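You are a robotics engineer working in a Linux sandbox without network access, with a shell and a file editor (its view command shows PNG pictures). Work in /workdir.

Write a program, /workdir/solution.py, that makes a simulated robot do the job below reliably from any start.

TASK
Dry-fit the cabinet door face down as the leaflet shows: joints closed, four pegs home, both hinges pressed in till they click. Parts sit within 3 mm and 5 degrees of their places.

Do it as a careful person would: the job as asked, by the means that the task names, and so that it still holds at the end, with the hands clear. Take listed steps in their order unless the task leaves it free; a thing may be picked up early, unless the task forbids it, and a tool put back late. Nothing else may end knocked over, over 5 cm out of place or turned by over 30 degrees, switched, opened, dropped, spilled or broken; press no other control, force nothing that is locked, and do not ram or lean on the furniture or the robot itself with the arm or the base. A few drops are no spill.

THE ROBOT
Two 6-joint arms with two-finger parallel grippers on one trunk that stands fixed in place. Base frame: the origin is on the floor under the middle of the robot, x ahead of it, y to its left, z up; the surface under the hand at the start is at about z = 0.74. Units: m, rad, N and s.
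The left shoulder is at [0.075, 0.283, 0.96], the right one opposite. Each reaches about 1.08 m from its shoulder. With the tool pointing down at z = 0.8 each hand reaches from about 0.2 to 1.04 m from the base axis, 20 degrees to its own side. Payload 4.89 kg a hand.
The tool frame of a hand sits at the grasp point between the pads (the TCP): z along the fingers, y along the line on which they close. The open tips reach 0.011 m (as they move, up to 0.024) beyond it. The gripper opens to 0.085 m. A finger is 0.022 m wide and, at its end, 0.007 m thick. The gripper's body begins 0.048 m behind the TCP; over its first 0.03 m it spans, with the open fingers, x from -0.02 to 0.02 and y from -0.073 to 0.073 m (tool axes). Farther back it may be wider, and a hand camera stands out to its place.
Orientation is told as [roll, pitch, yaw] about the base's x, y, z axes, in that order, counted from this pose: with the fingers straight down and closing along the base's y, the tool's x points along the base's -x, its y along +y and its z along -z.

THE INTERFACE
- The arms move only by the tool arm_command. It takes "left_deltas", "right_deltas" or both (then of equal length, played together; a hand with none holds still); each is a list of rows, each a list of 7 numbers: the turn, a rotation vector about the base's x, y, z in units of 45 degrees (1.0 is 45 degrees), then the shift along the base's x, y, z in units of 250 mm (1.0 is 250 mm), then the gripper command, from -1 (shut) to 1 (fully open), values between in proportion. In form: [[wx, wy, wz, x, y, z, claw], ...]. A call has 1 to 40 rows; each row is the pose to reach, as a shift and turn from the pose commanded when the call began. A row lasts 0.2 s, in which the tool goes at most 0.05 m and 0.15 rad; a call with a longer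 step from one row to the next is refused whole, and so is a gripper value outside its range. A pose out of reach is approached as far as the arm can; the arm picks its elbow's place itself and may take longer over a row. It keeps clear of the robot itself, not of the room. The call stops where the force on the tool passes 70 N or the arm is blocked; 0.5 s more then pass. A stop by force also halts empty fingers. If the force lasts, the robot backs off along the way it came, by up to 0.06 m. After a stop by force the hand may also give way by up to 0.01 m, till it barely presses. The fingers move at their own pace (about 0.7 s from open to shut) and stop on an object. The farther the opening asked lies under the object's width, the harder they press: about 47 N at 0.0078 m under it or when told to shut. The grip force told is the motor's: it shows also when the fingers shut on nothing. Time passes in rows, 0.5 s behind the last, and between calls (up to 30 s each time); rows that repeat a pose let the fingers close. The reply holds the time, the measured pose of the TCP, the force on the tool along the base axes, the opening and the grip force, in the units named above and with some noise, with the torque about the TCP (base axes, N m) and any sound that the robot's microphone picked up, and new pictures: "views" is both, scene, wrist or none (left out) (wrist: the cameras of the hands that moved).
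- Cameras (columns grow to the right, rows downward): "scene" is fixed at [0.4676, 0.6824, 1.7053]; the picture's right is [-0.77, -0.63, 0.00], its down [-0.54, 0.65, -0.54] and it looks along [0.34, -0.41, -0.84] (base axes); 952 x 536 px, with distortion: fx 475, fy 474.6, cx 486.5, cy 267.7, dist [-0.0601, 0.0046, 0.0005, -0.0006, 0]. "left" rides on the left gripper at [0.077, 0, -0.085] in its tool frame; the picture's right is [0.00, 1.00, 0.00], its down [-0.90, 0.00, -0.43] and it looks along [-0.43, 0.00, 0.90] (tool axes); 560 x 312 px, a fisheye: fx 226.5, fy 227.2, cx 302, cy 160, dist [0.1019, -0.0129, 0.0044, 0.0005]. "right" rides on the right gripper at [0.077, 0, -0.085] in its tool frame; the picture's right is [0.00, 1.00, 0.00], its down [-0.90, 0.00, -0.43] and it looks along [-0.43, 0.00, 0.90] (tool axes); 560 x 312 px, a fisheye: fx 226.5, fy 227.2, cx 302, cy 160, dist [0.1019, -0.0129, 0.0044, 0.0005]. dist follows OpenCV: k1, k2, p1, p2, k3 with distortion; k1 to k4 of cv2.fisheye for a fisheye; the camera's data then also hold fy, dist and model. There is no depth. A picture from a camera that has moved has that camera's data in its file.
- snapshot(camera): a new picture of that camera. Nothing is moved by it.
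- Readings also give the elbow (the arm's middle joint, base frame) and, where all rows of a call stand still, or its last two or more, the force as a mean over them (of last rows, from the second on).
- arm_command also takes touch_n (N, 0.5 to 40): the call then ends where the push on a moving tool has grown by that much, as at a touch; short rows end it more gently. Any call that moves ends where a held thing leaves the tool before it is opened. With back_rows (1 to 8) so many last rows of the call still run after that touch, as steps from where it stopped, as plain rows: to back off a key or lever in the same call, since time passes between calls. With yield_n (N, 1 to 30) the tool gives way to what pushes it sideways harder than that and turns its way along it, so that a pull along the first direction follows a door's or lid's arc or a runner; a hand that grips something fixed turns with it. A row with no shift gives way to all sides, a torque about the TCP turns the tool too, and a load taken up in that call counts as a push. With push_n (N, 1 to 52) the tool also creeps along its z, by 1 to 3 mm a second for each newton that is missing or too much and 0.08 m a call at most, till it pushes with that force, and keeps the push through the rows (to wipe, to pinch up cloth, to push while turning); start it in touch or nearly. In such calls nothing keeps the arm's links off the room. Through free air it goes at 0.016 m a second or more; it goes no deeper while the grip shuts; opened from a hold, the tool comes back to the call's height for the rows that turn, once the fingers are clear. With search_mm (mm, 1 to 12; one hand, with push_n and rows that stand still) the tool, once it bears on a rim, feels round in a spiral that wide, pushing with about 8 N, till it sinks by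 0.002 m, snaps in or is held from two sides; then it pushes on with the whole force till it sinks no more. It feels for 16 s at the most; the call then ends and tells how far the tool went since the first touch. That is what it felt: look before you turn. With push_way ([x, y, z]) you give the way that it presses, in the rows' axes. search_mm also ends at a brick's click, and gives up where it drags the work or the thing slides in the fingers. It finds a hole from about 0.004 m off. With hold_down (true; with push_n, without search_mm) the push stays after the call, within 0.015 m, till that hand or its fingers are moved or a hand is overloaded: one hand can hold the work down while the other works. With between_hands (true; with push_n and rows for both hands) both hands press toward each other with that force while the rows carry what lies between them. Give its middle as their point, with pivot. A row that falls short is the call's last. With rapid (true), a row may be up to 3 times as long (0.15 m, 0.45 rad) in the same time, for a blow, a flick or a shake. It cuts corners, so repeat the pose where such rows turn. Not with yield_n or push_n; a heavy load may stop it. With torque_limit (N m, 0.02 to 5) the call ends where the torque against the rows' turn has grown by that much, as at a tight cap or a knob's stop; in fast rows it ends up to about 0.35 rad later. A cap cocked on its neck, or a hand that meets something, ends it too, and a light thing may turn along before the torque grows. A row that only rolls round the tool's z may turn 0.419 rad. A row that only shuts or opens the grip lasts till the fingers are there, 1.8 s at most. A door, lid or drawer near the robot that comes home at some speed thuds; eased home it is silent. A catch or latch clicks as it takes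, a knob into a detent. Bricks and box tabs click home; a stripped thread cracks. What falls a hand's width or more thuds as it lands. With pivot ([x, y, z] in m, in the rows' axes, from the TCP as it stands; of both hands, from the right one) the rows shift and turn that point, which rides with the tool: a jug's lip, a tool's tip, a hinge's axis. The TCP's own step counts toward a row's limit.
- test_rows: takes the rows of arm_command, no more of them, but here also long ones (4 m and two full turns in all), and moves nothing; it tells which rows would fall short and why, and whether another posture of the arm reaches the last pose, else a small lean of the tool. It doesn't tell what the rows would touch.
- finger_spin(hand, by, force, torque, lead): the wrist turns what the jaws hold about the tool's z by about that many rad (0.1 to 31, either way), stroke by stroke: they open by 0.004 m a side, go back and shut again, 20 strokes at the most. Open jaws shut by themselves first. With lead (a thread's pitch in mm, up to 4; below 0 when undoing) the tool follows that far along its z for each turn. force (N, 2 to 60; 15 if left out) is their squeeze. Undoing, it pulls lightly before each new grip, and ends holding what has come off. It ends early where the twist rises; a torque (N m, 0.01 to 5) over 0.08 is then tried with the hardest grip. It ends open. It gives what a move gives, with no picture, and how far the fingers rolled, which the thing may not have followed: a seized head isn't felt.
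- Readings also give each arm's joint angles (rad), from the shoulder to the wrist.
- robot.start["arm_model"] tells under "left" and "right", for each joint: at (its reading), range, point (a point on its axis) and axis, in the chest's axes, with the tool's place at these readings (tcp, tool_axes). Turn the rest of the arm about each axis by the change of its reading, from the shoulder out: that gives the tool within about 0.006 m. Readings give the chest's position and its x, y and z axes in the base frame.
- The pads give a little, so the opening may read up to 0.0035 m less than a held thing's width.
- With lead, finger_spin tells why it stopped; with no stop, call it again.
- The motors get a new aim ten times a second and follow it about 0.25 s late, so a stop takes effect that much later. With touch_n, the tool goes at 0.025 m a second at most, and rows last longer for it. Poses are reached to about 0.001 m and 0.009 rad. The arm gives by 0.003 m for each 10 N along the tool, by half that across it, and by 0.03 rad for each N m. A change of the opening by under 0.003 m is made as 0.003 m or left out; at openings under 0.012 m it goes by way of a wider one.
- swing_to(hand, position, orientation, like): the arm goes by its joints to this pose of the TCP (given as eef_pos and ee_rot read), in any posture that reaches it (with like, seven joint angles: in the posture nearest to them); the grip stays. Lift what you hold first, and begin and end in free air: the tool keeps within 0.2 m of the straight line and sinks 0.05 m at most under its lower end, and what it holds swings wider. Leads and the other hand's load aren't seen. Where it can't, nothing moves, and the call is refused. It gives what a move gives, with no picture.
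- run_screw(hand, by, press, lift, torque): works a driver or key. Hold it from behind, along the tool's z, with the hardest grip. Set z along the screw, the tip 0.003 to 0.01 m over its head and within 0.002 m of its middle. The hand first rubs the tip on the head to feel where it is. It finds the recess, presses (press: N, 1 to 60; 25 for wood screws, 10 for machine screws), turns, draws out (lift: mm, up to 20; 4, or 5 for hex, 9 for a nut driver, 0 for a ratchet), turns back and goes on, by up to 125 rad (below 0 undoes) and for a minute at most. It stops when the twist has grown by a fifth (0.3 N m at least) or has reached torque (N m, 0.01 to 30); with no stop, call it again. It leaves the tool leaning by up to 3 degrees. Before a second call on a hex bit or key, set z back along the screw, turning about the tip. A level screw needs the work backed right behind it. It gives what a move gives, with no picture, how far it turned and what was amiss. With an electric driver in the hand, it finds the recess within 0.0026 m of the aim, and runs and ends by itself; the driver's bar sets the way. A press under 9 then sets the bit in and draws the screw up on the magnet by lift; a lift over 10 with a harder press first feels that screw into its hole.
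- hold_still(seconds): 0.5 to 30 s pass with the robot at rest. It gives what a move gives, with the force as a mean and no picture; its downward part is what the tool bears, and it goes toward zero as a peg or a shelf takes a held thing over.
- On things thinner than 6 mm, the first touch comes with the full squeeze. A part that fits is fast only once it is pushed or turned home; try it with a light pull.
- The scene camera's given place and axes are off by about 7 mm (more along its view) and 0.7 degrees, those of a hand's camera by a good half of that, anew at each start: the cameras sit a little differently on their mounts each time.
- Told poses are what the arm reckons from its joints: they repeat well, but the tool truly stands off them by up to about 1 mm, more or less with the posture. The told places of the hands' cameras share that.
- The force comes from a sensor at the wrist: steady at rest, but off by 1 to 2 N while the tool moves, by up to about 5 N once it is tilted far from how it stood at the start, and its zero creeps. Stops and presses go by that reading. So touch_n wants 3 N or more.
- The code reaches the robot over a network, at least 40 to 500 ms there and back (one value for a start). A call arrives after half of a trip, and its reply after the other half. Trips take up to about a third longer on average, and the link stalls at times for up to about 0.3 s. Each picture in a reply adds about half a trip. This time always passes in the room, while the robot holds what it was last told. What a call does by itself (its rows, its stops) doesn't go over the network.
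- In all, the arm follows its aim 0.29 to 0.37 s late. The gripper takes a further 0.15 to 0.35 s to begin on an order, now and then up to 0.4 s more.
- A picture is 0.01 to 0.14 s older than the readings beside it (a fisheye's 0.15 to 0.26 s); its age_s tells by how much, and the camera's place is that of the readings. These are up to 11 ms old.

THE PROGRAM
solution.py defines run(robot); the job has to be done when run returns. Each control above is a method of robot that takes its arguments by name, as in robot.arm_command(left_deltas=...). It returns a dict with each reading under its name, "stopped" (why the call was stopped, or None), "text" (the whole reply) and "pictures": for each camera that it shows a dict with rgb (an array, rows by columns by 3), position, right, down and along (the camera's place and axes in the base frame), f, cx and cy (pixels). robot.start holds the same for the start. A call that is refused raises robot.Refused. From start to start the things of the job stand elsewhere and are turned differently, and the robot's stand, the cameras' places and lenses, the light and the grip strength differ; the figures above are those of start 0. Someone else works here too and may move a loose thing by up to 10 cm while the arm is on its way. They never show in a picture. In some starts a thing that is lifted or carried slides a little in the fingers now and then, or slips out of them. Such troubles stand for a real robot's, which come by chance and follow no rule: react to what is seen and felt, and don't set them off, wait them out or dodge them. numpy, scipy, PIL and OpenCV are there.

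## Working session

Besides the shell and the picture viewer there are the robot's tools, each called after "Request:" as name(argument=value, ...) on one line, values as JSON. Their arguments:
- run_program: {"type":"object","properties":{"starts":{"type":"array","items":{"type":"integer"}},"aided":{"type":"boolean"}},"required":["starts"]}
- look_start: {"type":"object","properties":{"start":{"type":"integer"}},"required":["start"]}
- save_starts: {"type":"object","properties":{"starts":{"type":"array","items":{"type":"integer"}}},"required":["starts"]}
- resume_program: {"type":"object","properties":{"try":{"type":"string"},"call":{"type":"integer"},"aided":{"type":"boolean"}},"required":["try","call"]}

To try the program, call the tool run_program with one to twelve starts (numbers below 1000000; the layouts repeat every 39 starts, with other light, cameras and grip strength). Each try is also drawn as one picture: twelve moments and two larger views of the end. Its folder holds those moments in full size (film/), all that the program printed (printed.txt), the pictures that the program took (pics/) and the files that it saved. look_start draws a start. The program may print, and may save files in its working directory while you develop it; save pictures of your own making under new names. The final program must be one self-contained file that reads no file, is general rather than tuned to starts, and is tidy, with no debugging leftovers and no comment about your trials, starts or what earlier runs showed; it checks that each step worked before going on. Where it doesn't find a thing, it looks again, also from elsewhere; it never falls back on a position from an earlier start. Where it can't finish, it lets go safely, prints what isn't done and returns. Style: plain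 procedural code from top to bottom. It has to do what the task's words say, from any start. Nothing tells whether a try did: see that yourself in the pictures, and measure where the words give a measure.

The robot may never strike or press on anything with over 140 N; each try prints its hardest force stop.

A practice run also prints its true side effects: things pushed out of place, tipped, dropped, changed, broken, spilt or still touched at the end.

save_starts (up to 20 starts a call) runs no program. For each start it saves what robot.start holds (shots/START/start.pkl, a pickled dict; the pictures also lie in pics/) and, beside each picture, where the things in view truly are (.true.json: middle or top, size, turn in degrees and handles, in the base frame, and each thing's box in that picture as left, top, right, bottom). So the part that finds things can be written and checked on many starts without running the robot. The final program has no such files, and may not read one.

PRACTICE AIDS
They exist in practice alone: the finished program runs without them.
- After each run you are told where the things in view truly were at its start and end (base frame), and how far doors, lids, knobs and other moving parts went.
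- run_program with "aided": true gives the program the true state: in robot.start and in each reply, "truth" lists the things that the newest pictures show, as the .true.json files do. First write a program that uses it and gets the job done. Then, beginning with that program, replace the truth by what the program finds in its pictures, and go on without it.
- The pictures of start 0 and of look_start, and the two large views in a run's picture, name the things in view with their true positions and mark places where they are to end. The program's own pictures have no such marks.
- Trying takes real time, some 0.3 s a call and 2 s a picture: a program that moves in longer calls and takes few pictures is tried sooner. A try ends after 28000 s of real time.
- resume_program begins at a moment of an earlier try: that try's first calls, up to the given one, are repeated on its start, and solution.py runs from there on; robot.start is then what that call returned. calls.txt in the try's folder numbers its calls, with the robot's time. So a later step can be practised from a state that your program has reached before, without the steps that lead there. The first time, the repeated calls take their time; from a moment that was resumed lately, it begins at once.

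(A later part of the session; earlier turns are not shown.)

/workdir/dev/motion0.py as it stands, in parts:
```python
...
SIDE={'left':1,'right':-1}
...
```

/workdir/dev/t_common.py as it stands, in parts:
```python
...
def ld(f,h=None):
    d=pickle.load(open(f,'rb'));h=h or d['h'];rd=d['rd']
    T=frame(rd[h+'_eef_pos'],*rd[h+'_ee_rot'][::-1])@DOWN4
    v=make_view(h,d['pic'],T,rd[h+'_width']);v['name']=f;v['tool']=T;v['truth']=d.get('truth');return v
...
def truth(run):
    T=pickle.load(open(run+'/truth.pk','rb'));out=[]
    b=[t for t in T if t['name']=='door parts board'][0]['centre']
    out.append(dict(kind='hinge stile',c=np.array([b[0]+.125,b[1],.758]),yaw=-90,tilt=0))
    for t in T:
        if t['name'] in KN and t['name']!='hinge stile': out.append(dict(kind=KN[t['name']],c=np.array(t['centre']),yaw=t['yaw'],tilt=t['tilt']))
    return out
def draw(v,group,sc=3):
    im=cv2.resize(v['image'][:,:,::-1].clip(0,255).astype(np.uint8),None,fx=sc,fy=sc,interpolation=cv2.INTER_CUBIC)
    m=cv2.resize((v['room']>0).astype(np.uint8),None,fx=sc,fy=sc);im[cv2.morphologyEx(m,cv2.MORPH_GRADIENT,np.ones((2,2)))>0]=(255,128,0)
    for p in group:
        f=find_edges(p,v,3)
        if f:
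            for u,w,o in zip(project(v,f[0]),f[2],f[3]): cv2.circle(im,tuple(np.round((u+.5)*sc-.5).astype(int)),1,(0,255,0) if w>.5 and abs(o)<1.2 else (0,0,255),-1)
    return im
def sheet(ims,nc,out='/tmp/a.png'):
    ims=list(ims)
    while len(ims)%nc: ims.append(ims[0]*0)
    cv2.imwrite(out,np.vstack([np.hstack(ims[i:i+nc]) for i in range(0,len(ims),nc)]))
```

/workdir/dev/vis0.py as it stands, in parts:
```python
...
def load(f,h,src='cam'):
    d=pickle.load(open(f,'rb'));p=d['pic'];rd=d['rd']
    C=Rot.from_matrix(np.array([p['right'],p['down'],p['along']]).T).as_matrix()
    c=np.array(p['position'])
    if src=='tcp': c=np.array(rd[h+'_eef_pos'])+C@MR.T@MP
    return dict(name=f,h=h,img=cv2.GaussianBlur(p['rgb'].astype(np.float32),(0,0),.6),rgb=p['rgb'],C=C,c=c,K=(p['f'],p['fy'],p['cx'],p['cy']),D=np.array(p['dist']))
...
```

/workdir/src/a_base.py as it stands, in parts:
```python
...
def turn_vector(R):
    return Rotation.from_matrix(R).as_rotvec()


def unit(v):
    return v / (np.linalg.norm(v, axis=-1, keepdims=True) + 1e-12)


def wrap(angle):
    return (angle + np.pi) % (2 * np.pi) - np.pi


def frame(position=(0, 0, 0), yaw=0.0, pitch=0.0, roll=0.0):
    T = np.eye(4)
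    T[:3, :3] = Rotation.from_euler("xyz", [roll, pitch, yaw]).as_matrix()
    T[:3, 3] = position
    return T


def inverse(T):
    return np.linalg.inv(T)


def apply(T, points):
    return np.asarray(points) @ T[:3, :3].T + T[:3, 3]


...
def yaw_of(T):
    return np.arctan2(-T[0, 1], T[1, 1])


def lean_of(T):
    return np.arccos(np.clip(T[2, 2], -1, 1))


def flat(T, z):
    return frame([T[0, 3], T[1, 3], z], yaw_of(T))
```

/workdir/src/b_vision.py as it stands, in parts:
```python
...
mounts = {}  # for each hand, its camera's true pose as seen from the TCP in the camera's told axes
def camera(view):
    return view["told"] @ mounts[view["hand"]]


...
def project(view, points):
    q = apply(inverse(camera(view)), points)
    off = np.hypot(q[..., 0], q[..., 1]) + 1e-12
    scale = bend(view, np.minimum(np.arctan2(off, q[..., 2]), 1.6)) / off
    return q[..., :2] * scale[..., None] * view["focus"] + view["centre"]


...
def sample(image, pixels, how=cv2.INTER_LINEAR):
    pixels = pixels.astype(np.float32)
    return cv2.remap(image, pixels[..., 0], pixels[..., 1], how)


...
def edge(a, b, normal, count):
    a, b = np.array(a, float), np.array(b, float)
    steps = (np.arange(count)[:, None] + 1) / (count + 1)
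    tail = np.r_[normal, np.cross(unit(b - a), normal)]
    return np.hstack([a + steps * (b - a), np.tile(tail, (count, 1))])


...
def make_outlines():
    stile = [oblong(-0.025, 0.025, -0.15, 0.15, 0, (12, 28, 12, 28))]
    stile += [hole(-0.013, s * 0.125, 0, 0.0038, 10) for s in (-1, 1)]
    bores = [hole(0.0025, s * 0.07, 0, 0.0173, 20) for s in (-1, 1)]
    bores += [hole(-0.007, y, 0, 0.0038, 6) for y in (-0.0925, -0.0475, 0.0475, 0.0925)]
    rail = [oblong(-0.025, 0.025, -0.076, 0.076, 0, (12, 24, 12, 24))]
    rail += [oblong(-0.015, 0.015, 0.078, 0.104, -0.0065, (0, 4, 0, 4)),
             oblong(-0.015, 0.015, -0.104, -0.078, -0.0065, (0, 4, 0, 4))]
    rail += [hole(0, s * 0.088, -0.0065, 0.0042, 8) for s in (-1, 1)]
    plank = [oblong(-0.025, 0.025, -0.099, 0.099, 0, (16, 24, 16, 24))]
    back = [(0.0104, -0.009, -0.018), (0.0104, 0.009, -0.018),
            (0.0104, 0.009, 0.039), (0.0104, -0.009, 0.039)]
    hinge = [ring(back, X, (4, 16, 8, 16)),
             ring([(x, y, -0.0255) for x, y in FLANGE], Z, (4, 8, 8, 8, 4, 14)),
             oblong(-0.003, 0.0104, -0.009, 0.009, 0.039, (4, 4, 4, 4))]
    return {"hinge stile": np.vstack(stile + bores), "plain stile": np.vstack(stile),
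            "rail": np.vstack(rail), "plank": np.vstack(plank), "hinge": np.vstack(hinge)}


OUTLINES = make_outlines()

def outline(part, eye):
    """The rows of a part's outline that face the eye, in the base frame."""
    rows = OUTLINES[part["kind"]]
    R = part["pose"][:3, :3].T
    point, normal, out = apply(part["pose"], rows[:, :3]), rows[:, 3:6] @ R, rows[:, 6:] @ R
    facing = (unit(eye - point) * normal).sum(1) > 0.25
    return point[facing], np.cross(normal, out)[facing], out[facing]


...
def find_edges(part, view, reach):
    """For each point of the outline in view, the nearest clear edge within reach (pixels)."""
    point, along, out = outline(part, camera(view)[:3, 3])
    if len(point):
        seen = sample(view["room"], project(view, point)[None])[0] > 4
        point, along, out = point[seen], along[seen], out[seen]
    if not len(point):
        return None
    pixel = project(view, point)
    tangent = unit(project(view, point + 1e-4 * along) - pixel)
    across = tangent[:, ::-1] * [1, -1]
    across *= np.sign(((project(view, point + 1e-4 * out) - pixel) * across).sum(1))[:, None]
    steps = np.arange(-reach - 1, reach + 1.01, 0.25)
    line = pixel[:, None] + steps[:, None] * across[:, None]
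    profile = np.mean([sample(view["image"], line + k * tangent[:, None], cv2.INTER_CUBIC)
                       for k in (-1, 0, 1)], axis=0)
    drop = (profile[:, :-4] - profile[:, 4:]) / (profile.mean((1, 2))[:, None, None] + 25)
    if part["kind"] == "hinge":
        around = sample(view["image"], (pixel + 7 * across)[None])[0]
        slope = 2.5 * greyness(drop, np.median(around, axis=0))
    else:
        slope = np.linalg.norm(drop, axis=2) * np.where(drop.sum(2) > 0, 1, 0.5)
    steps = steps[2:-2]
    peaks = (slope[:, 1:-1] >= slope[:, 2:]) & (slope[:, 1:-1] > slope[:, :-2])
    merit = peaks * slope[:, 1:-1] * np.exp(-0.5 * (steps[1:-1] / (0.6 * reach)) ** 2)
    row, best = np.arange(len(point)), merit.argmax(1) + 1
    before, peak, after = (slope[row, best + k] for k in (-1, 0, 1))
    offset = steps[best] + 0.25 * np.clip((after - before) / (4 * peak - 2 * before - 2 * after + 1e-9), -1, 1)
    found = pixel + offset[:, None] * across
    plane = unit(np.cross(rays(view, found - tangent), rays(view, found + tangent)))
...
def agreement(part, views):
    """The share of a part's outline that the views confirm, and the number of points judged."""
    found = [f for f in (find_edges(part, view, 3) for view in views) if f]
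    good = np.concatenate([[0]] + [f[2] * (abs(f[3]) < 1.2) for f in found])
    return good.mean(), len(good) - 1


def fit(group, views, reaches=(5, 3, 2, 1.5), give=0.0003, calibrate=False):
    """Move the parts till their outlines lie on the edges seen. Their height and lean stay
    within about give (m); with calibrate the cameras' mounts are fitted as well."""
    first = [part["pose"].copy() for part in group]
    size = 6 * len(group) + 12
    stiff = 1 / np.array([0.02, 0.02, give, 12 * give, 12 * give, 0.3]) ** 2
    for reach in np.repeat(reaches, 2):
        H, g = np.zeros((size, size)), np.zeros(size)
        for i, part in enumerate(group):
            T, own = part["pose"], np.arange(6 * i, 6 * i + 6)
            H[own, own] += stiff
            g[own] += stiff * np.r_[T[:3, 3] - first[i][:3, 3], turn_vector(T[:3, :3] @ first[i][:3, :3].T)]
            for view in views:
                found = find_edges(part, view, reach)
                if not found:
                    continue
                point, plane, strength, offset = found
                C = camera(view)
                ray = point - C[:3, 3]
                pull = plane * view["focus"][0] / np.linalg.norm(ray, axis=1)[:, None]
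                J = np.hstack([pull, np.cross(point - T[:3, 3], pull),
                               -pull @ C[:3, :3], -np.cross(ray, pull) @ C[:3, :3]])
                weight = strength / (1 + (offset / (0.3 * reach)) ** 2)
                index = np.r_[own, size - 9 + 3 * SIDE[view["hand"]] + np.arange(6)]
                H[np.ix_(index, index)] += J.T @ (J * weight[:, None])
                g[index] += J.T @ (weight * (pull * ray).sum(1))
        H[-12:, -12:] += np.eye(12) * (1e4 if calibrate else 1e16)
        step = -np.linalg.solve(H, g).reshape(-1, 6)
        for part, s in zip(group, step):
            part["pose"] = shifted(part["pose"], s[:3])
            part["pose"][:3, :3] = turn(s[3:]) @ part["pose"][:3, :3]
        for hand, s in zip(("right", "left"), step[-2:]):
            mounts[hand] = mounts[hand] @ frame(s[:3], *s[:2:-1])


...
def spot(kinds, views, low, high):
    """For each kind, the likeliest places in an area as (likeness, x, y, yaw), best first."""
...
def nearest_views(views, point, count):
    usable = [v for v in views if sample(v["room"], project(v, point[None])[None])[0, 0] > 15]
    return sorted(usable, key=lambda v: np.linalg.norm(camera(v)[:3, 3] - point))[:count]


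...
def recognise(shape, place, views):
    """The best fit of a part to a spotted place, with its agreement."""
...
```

```bash
cd /workdir; python3 - <<'EOF'
s=open('src/b_vision.py').read()
s=s.replace('''    return {"hinge stile": np.vstack(stile + bores), "plain stile": np.vstack(stile),
''','''    pads = []  # of the open hand, in the tool's frame
    for s in (-1, 1):
        a, b, c, d = [(0.0097, s * 0.049, 0.009), (0.0097, s * 0.042, 0.009),
                      (-0.0095, s * 0.042, 0.009), (-0.0095, s * 0.042, -0.028)]
        for start, end, normal in ((b, a, X), (c, b, -s * Y), (d, c, -s * Y)):
            pads.append(edge(*(start, end)[::-s], normal, 8))
    return {"hinge stile": np.vstack(stile + bores), "plain stile": np.vstack(stile), "pads": np.vstack(pads),
''')
s=s.replace('''def outline(part, eye):
    """The rows of a part's outline that face the eye, in the base frame."""
    rows = OUTLINES[part["kind"]]
    R = part["pose"][:3, :3].T
    point, normal, out = apply(part["pose"], rows[:, :3]), rows[:, 3:6] @ R, rows[:, 6:] @ R
    facing = (unit(eye - point) * normal).sum(1) > 0.25
    return point[facing], np.cross(normal, out)[facing], out[facing]
''','''def peg_outline(eye):
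    """A peg's two flanks and two ends as they stand out for an eye in the peg's frame."""
    front = unit(eye * [1, 1, 0])
    side = np.cross(Z, front)
    rows = [edge(s * (0.004 * side - 0.019 * Z), s * (0.004 * side + 0.019 * Z), front, 10) for s in (-1, 1)]
    for end in (-1, 1):
        away = front * (-1 if eye[2] * end > 0.02 else 1)
        for angle in np.linspace(-0.8, 0.8, 6):
            out = away * np.cos(angle) + side * np.sin(angle)
            rows.append([np.r_[0.0036 * out + end * 0.0196 * Z, unit(out + end * Z * (away @ front)), unit(out - end * Z * (away @ front))]])
    return np.vstack(rows)


def outline(part, view):
    """The points of a part's outline that the view shows, their edges' ways and their ways out."""
    T = view["tool"] if part["kind"] == "pads" else part["pose"]
    eye = apply(inverse(T), camera(view)[:3, 3])
    rows = peg_outline(eye) if part["kind"] == "peg" else OUTLINES[part["kind"]]
    shown = (unit(eye - rows[:, :3]) * rows[:, 3:6]).sum(1) > 0.25
    if part["kind"] != "pads":
        shown &= sample(view["room"], project(view, apply(T, rows[:, :3]))[None])[0] > 4
    normal, out = rows[shown, 3:6] @ T[:3, :3].T, rows[shown, 6:] @ T[:3, :3].T
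    return apply(T, rows[shown, :3]), np.cross(normal, out), out
''')
s=s.replace('''    point, along, out = outline(part, camera(view)[:3, 3])
    if len(point):
        seen = sample(view["room"], project(view, point)[None])[0] > 4
        point, along, out = point[seen], along[seen], out[seen]
    if not''','''    point, along, out = outline(part, view)
    if not''')
s=s.replace('''        slope = np.linalg.norm(drop, axis=2) * np.where(drop.sum(2) > 0, 1, 0.5)''','''        expected = (drop.sum(2) > 0) == (part["kind"] in WOOD)  # wood is light, pegs and pads are dark
        slope = np.linalg.norm(drop, axis=2) * np.where(expected, 1, 0.5)''')
s=s.replace('''            H[own, own] += stiff
''','''            H[own, own] += 1e16 if part["kind"] == "pads" else stiff
''')
open('src/b_vision.py','w').write(s)
EOF
cat > dev/t_pad2.py <<'EOF'
exec(open('/workdir/dev/t_common.py').read())
idn=pickle.load(open('/tmp/id2.pk','rb'));out={};RES=[];ims=[]
print(OUTLINES['pads'][::8])
for s,(m,found) in idn.items():
    mounts.update(m);run=f'runs/007_start{s}';allv=[ld(f) for f in sorted(glob.glob(run+'/*.pkl'))]
    pads=dict(kind='pads',pose=np.eye(4))
    for h in SIDE:
        vs=[v for v in allv if v['hand']==h]
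        O=np.median([find_edges(pads,v,5)[3] for v in vs],axis=0);RES.append(np.median(O.reshape(-1,8),axis=1))
        st=dict(kind='hinge stile',pose=flat(found[0]['pose'],.768));vs=[v for v in vs if '/p' not in v['name']]
        m0=mounts[h].copy();fit([st,pads],vs,(5,3,2,1.5),give=1e-5,calibrate=True);d=inverse(m0)@mounts[h]
        O=np.median([find_edges(pads,v,5)[3] for v in vs],axis=0)
        print(s,h,(d[:3,3]*1e3).round(1),(turn_vector(d[:3,:3])/DEG).round(2),np.median(O.reshape(-1,8),axis=1).round(2),round(agreement(st,vs)[0],2))
    out[s]=(dict(mounts),found);H=[]
    for p in found:
        if p['kind']=='hinge' and all(np.linalg.norm(p['pose'][:3,3]-q['pose'][:3,3])>.01 for q in H):
            H.append(p);vs=nearest_views([v for v in allv if 'hinge' in v['name']],p['pose'][:3,3],4)
            vs=sorted(vs,key=lambda v:np.hypot(*(project(v,p['pose'][:3,3])-[302,120])))[:2]
            fit([p],vs,(5,3,2,1.5),give=.005);a=agreement(p,vs)
            tt=min([t for t in truth(run) if t['kind']=='hinge'],key=lambda t:np.linalg.norm(t['c']-p['pose'][:3,3]))
            print('      hinge',round(a[0],2),a[1],((p['pose'][:3,3]-tt['c'])*1e3@p['pose'][:3,:3]).round(1),round(wrap(yaw_of(p['pose'])-(tt['yaw']+90)*DEG)/DEG,1),round(lean_of(p['pose'])/DEG-tt['tilt'],1),tt['tilt'])
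            if s in(0,10,21,22):
                for v in vs:
                    u=(project(v,p['pose'][:3,3])*4).astype(int);im=np.pad(draw(v,[p],4),((220,220),(220,220),(0,0)));ims.append(im[u[1]:u[1]+440,u[0]:u[0]+440])
print(np.median(RES,axis=0));pickle.dump(out,open('/tmp/id3.pk','wb'));sheet(ims,4)
EOF
python3 dev/t_pad2.py
```

```text
[[ 0.0097 -0.0428  0.009   1.      0.      0.     -0.      0.      1.    ]
 [-0.0074 -0.042   0.009   0.      1.      0.      0.      0.      1.    ]
 [-0.0095 -0.042  -0.0239  0.      1.      0.     -1.      0.      0.    ]
 [ 0.0097  0.0482  0.009   1.      0.      0.     -0.      0.      1.    ]
 [ 0.0076  0.042   0.009  -0.     -1.     -0.      0.     -0.      1.    ]
 [-0.0095  0.042   0.0049 -0.     -1.     -0.     -1.      0.      0.    ]]
0 left [-0.6 -0.2 -0.2] [-0.01  0.1  -0.03] [ 0.04  0.25  0.   -0.11  0.12 -0.14] 0.92
0 right [-0.5 -0.5  0.2] [-0.08  0.07  0.01] [ 0.01  0.09  0.06 -0.13  0.14 -0.11] 0.94
      hinge 0.96 88 [-0.2  1.1 -0.4] 0.6 2.1 104
      hinge 0.96 88 [-1.  -0.6 -1. ] -1.3 0.7 107
4 left [-0.3  0.  -0.2] [-0.01  0.08 -0.04] [ 0.19  0.06  0.05 -0.13 -0.03  0.  ] 0.93
4 right [-0.4 -0.7  0.7] [-0.1   0.1  -0.01] [-0.02 -0.02 -0.11 -0.13  0.09 -0.25] 0.9
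      hinge 0.87 88 [-1.3  0.9 -1.2] 2.5 1.8 104
      hinge 0.67 88 [-2.9 -0.7  2.6] 0.5 2.1 104
10 left [-0.3  0.2 -0.5] [ 0.04  0.08 -0.03] [ 0.1   0.12  0.05 -0.06  0.17  0.  ] 0.93
10 right [-0.   0.1 -0.2] [0.   0.   0.01] [-0.03  0.09  0.03  0.06  0.11 -0.06] 0.95
      hinge 0.91 88 [ 1.4  0.7 -1. ] 3.2 2.3 104
      hinge 0.63 124 [-0.2 -1.3  1.6] -0.1 1.0 0
12 left [-0.7  0.2 -0.2] [0.01 0.12 0.04] [ 0.05  0.09 -0.06 -0.05 -0.09 -0.12] 0.9
12 right [-0.4  0.4 -0.5] [0.05 0.01 0.04] [ 0.21  0.28  0.12 -0.17  0.12  0.05] 0.92
      hinge 0.81 88 [-1.9 -1.4  2.4] -1.7 3.0 104
      hinge 0.81 88 [-2.1 -0.9  0.1] -0.9 0.7 99
13 left [-0.5  0.2 -0.3] [0.01 0.07 0.02] [ 0.13  0.03 -0.02 -0.05  0.02 -0.12] 0.91
13 right [-0.4 -0.  -0.1] [-0.01  0.07  0.03] [-0.    0.19  0.07 -0.06  0.16 -0.05] 0.95
      hinge 0.97 88 [-0.8 -0.6 -0.7] -2.6 3.1 104
      hinge 0.87 88 [-2.3 -0.5  0.8] -0.1 0.3 104
21 left [-0.7 -0.4  0. ] [-0.08  0.11  0.04] [-0.04  0.14 -0.1  -0.12  0.12 -0.15] 0.93
21 right [-0.1  0.2 -0.5] [0.02 0.   0.01] [0.1  0.26 0.2  0.06 0.13 0.09] 0.96
      hinge 0.92 88 [-2.1 -0.1 -0.2] 1.4 2.6 104
      hinge 0.65 134 [-1.1 -0.9 -1. ] -1.0 2.9 96
24 left [-0.   0.3 -0.5] [ 0.02  0.05 -0.01] [-0.    0.12 -0.06  0.03  0.08 -0.06] 0.94
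24 right [ 0.3  0.7 -0.7] [ 0.07 -0.09  0.02] [ 0.19  0.15  0.01 -0.1   0.13 -0.04] 0.94
      hinge 0.88 88 [-1.5 -0.3  1.7] 2.0 3.8 104
      hinge 0.97 88 [-0.4  0.3  0.4] -2.2 2.3 112
30 left [-0.3 -0.2  0. ] [-0.06  0.05  0.01] [ 0.02  0.03 -0.01 -0.11 -0.06 -0.06] 0.97
30 right [-1.4  1.1 -0.7] [0.2  0.14 0.16] [-0.07  0.16  0.16  0.09  0.19 -0.02] 0.91
      hinge 0.81 88 [-2.6  0.4  0.6] -1.7 0.4 104
      hinge 0.97 88 [-0.7 -1.3 -0.9] -2.6 1.3 112
36 left [-0.4  0.4 -0.6] [ 0.01  0.1  -0.01] [ 0.22  0.09  0.02 -0.18  0.12 -0.01] 0.92
36 right [-0.1  0.2 -0.5] [-0.01 -0.03  0.05] [0.01 0.05 0.13 0.18 0.14 0.03] 0.95
      hinge 0.9 88 [-1.6  0.  -0.4] -1.4 2.0 104
      hinge 0.9 88 [-1.1  0.3  0.1] -0.6 3.2 93
38 left [-0.4 -0.3  0.1] [-0.06  0.06  0.03] [-0.01  0.06 -0.07 -0.12  0.06 -0.19] 0.92
38 right [-0.2 -0.3  0.2] [-0.06  0.05 -0.02] [ 0.02  0.13 -0.05 -0.12  0.13 -0.13] 0.94
      hinge 0.96 88 [-0.7  0.8 -0.3] 1.3 2.5 98
      hinge 0.98 88 [-1.3 -0.3  1.5] -1.3 2.7 112
22 left [-0.1  0.6 -1. ] [ 0.08  0.08 -0.02] [-0.    0.21 -0.03  0.07  0.17  0.05] 0.95
22 right [-0.1  0.1 -0.4] [ 0.01 -0.01  0.06] [ 0.01  0.28  0.1  -0.03  0.23  0.05] 0.96
      hinge 0.92 88 [-0.9  0.4  1.2] 0.5 -0.9 104
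      hinge 0.96 88 [-2.  -0.5 -1.1] -0.3 1.4 104
33 left [-0.3  0.2 -0.4] [ 0.02  0.08 -0.02] [ 0.05  0.15 -0.05 -0.13  0.13 -0.07] 0.89
33 right [-0.   0.1 -0.3] [ 0.   -0.01  0.01] [0.04 0.18 0.13 0.06 0.14 0.07] 0.95
      hinge 0.9 88 [-3.2 -1.  -0.2] 0.2 0.7 104
      hinge 0.84 103 [-0.8 -0.1 -1.8] -0.1 4.9 96
[ 0.3459  0.7281  0.4827  0.3394 -0.0057 -0.3565]
```

View /tmp/a.png

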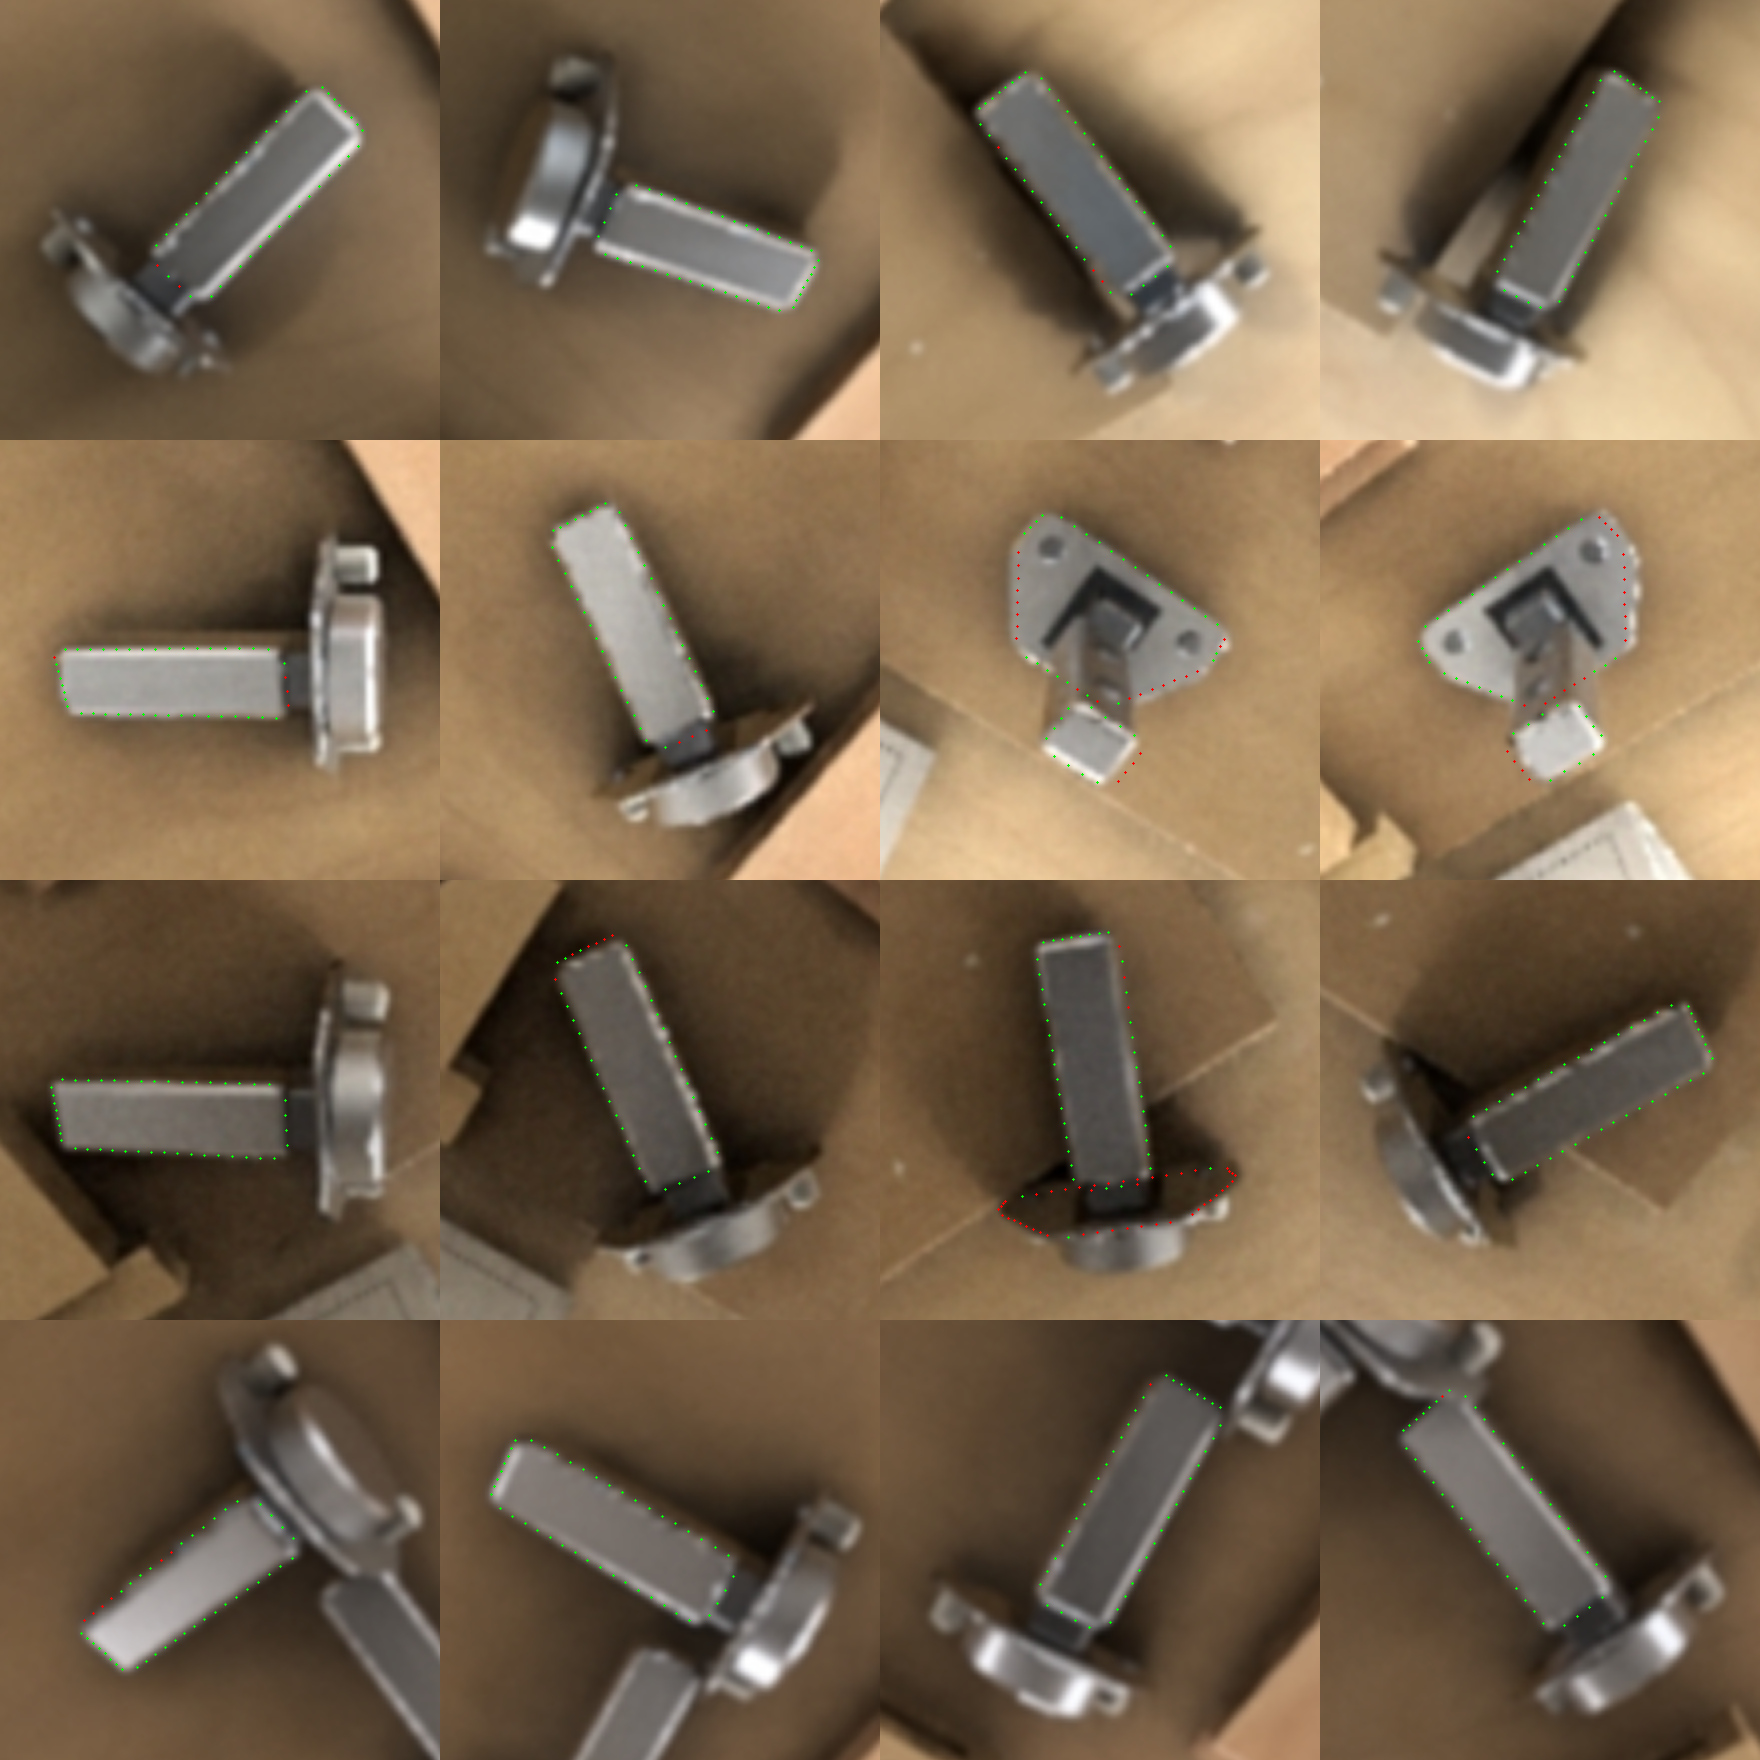

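```bash
cd /workdir; cat > dev/t_fl.py <<'EOF'
exec(open('/workdir/dev/t_common.py').read())
idn=pickle.load(open('/tmp/id2.pk','rb'))
pads=dict(kind='pads',pose=np.eye(4))
for dc in ((0,0),(-.5,-.5),(.5,.5),(-.5,0)):
    R=[];A=[]
    for s in (0,10,13,21,24,36):
        mounts.update(idn[s][0]);allv=[ld(f) for f in sorted(glob.glob(f'runs/007_start{s}/[cs]*.pkl'))]
        for v in allv: v['centre']=v['centre']+dc
        for h in SIDE:
            vs=[v for v in allv if v['hand']==h];st=dict(kind='hinge stile',pose=flat(idn[s][1][0]['pose'],.768))
            fit([st],vs,(3,2,1.5),give=1e-5,calibrate=True)
            R.append(np.median(np.median([find_edges(pads,v,5)[3] for v in vs],axis=0).reshape(-1,8),axis=1))
            A.append(np.median(abs(np.concatenate([f[3] for f in (find_edges(st,v,2) for v in vs) if f]))))
    print(dc,np.median(R,axis=0).round(2),np.mean(A))
def rect(v,T,z,n=450,half=.045):
    g=np.linspace(half,-half,n);x,y=np.meshgrid(g,g,indexing='ij')
    im=sample(v['image'],project(v,apply(T,np.dstack([x,y,x*0+z]))),cv2.INTER_CUBIC).clip(0,255).astype(np.uint8)[:,:,::-1].copy()
    for a in np.arange(-.04,.041,.01):
        for b in np.arange(-.04,.041,.01): cv2.circle(im,(int((half-b)/2/half*n),int((half-a)/2/half*n)),1,(0,255,0) if abs(a)+abs(b)>1e-6 else (0,0,255),-1)
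    return im
mounts.clear()
vs=[ld(f,'left') for f in sorted(glob.glob('runs/003_start2/stile[0-9].pkl')+glob.glob('runs/003_start2/stileb[0-9].pkl')+glob.glob('runs/003_start2/hinge[0-9].pkl'))]
st=dict(kind='hinge stile',pose=frame([.9,.13,.768]))
fit([st],vs,(12,8,5,3,2),give=1e-5,calibrate=True);fit([st,pads],vs,(5,3,2,1.5),give=1e-5,calibrate=True);print(st,agreement(st,vs))
pickle.dump(dict(mounts),open('/tmp/m2.pk','wb'));ims=[]
for f in('runs/005_start2/in7.pkl','runs/006_start2/in7.pkl'):
    v=ld(f,'left');s2=dict(st);fit([s2],[v],(5,3,2,1.5),give=1e-5);print(s2['pose'][:3,3],agreement(s2,[v]),[t for t in v['truth'] if t['name']=='cup hinge'])
    T=s2['pose']@frame([.0025,.07,0]);ims+=[rect(v,T,.002),rect(v,T,.066)]
for k in range(3):
    v=ld(f'runs/005_start2/up{k}.pkl','left');t=[t for t in v['truth'] if t['name']=='cup hinge' and t['tilt']==0][0];print(t)
    T=frame(t['centre'],(t['yaw']+90)*DEG);ims+=[rect(v,T,-.025),rect(v,T,.039)]
mounts.update(pickle.load(open('/tmp/id3.pk','rb'))[10][0])
v=[ld(f) for f in sorted(glob.glob('runs/007_start10/p*hinge*.pkl'))][0];T=frame([.901,.32,.788]);ims+=[rect(v,T,-.025),rect(v,T,.039)]
sheet(ims,4)
EOF
python3 dev/t_fl.py
```

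```text
(0, 0) [ 0.88  0.82  0.36  0.77  0.34 -0.46] 0.19157742691515775
(-0.5, -0.5) [ 1.02  0.7   0.15  0.88  0.57 -0.37] 0.18992727746719898
(0.5, 0.5) [ 0.73  0.86  0.62  0.65  0.05 -0.61] 0.19618984262026082
(-0.5, 0) [ 0.84  0.63  0.2   0.75  0.51 -0.28] 0.19045060981389236Traceback (most recent call last):
  File "/workdir/dev/t_fl.py", line 24, in <module>
    fit([st],vs,(12,8,5,3,2),give=1e-5,calibrate=True);fit([st,pads],vs,(5,3,2,1.5),give=1e-5,calibrate=True);print(st,agreement(st,vs))
    ~~~^^^^^^^^^^^^^^^^^^^^^^^^^^^^^^^^^^^^^^^^^^^^^^^
  File "/workdir/src/b_vision.py", line 224, in fit
    mounts[hand] = mounts[hand] @ frame(s[:3], *s[:2:-1])
                   ~~~~~~^^^^^^
KeyError: 'right'
```

View /tmp/a.png

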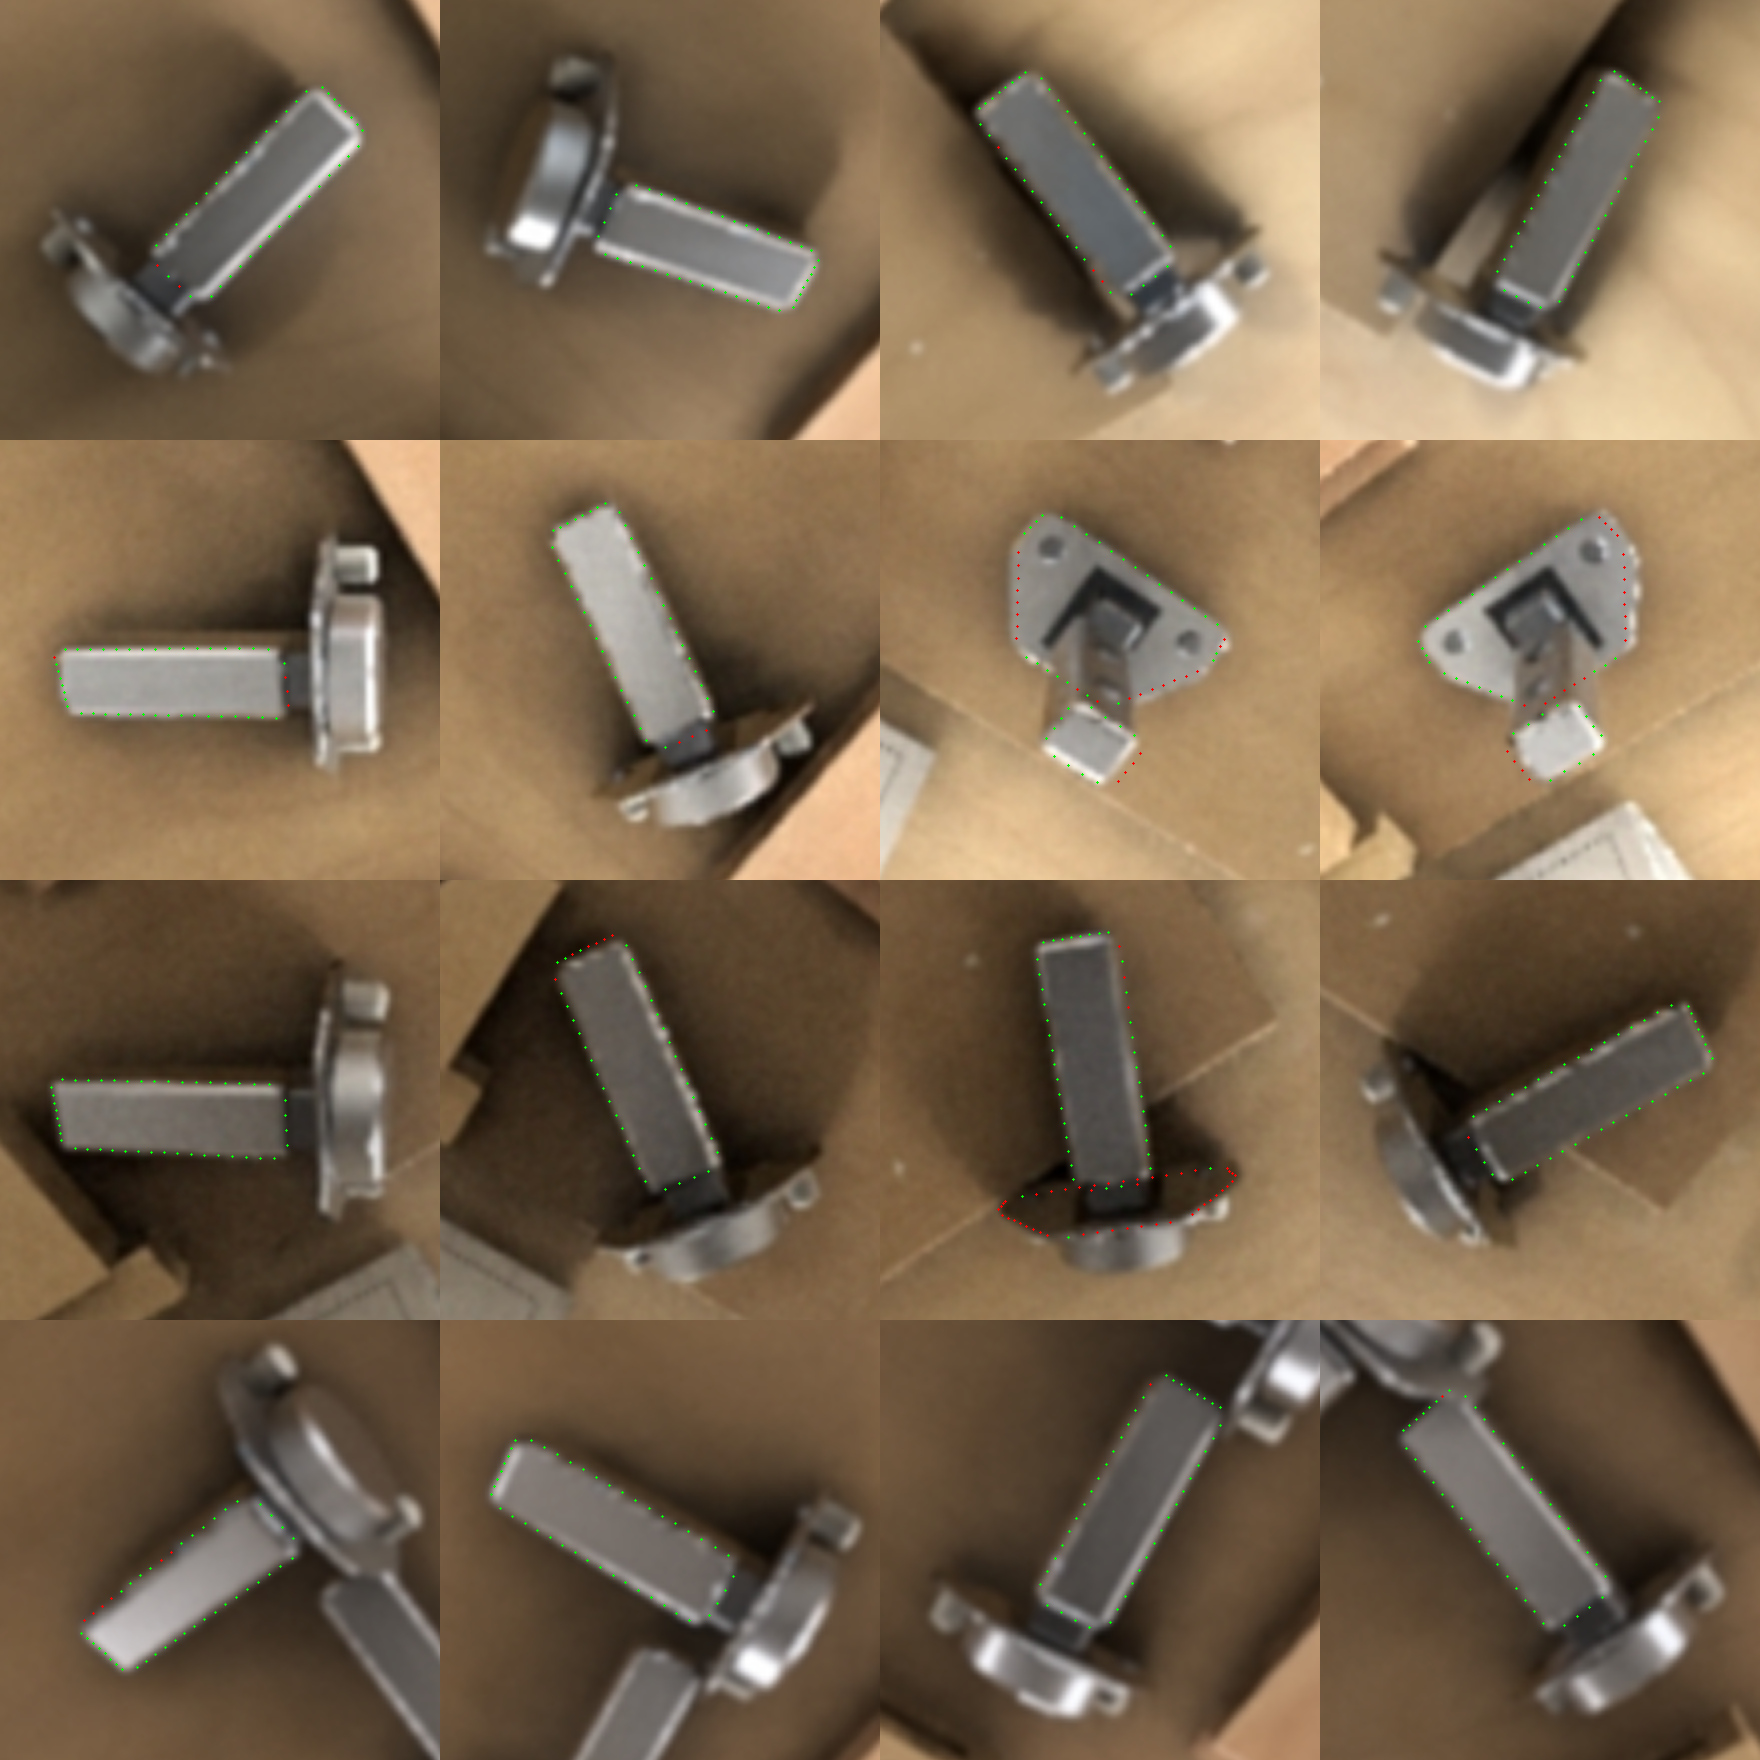

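```bash
cd /workdir; python3 - <<'EOF'
s=open('src/b_vision.py').read()
s=s.replace("size = 6 * len(group) + 12","size = 6 * len(group) + 6")
s=s.replace('''index = np.r_[own, size - 9 + 3 * SIDE[view["hand"]] + np.arange(6)]''','''index = np.r_[own, size - 6:size]''')
s=s.replace("H[-12:, -12:] += np.eye(12) * (1e4 if calibrate else 1e16)","H[-6:, -6:] += np.eye(6) * (1e4 if calibrate else 1e16)")
s=s.replace('''        for hand, s in zip(("right", "left"), step[-2:]):
            mounts[hand] = mounts[hand] @ frame(s[:3], *s[:2:-1])
''','''        if calibrate:
            mounts[views[0]["hand"]] = mounts[views[0]["hand"]] @ frame(step[-1, :3], *step[-1, :2:-1])
''')
s=s.replace("with calibrate the cameras' mounts are fitted as well","with calibrate the mount of the views' camera is fitted as well")
s=s.replace('''    if part["kind"] != "pads":
        shown &=''','''    if part["kind"] == "hinge":  # only steel that faces upwards looks grey
        shown &= rows[:, 3:6] @ T[2, :3] > 0.7
    if part["kind"] != "pads":
        shown &=''')
open('src/b_vision.py','w').write(s)
EOF
sed -i 's/^for dc in .*/for dc in ():/' dev/t_fl.py; python3 dev/t_fl.py
```

```text
{'kind': 'hinge stile', 'pose': array([[ 1.    ,  0.0001, -0.    ,  0.8996],
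       [-0.0001,  1.    , -0.    ,  0.1298],
       [ 0.    ,  0.    ,  1.    ,  0.768 ],
       [ 0.    ,  0.    ,  0.    ,  1.    ]])} (np.float64(0.9698546362834298), 910)Traceback (most recent call last):
  File "/workdir/dev/t_fl.py", line 27, in <module>
    v=ld(f,'left');s2=dict(st);fit([s2],[v],(5,3,2,1.5),give=1e-5);print(s2['pose'][:3,3],agreement(s2,[v]),[t for t in v['truth'] if t['name']=='cup hinge'])
                                                                                                                        ~^^^^^^^^^
TypeError: 'NoneType' object is not iterable
```

```bash
cd /workdir; grep -n "Q\b\|up0\|held5" runs/005_start2/solution.py | head; sed -i "s/,\[t for t in v\['truth'\] if t\['name'\]=='cup hinge'\])/)/" dev/t_fl.py; python3 - <<'EOF'
s=open('/workdir/dev/t_fl.py').read()
s=s.replace("""t=[t for t in v['truth'] if t['name']=='cup hinge' and t['tilt']==0][0];print(t)
    T=frame(t['centre'],(t['yaw']+90)*DEG);""","""pl=spot(['standing hinge'],[v],(.65,0),(.85,.3))['standing hinge'][0];p=recognise('standing hinge',pl[1:],[v]);print(pl,p)
    T=flat(p['pose'],.788);""")
open('/workdir/dev/t_fl.py','w').write(s)
EOF
python3 dev/t_fl.py
```

```text
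60:    Q=np.array([.76,.2])
61:    go(L,[*Q,.84],rot(-90));fine(L,[*Q,.80],rot(-90));go(L,[*Q,g[2]+.0003],step=.005);grip(L,.045);rel(L,[0,0,.08],3,hold=2);snap(L,'laid')
63:    A=np.array([*Q,.763])
65:    low=np.array([*Q,zb+.002])+np.array([0,.004,0])
75:    c1=np.array([*Q,zb+.039]);p2=c1-R2@inh;print('stand',p2)
78:    go(L,[*Q,.93],rot(0));go(L,[*Q,.88],rot(0),.085,hold=2);snap(L,'up0')
79:    go(L,[*Q,.88],rot(90),hold=2);snap(L,'up1')
80:    go(L,[*Q,.87],rot(90,-25),hold=2);snap(L,'up2')
81:    R3=rot(90,-25);top=np.array([Q[0],Q[1]+.0045,zb+.078])
83:    fine(L,p3+[0,0,.05],R3);grip(L,.045);go(L,p3,R3,step=.005,touch_n=5);show('down',L);grip(L,0);show('grip',L);snap(L,'held5')
{'kind': 'hinge stile', 'pose': array([[ 1.    ,  0.0001, -0.    ,  0.8996],
       [-0.0001,  1.    , -0.    ,  0.1298],
       [ 0.    ,  0.    ,  1.    ,  0.768 ],
       [ 0.    ,  0.    ,  0.    ,  1.    ]])} (np.float64(0.9698546362834298), 910)
[0.8993 0.1294 0.768 ] (np.float64(0.7908411601276109), 164)
[0.8973 0.1291 0.768 ] (np.float64(0.8418623346045162), 164)
(np.float64(0.9871838688850403), np.float64(0.8300000000000001), np.float64(0.28800000000000003), np.float64(3.9793506945470716)) {'kind': 'hinge', 'score': 0}Traceback (most recent call last):
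  File "/workdir/dev/t_fl.py", line 31, in <module>
    T=flat(p['pose'],.788);ims+=[rect(v,T,-.025),rect(v,T,.039)]
           ~^^^^^^^^
KeyError: 'pose'
```

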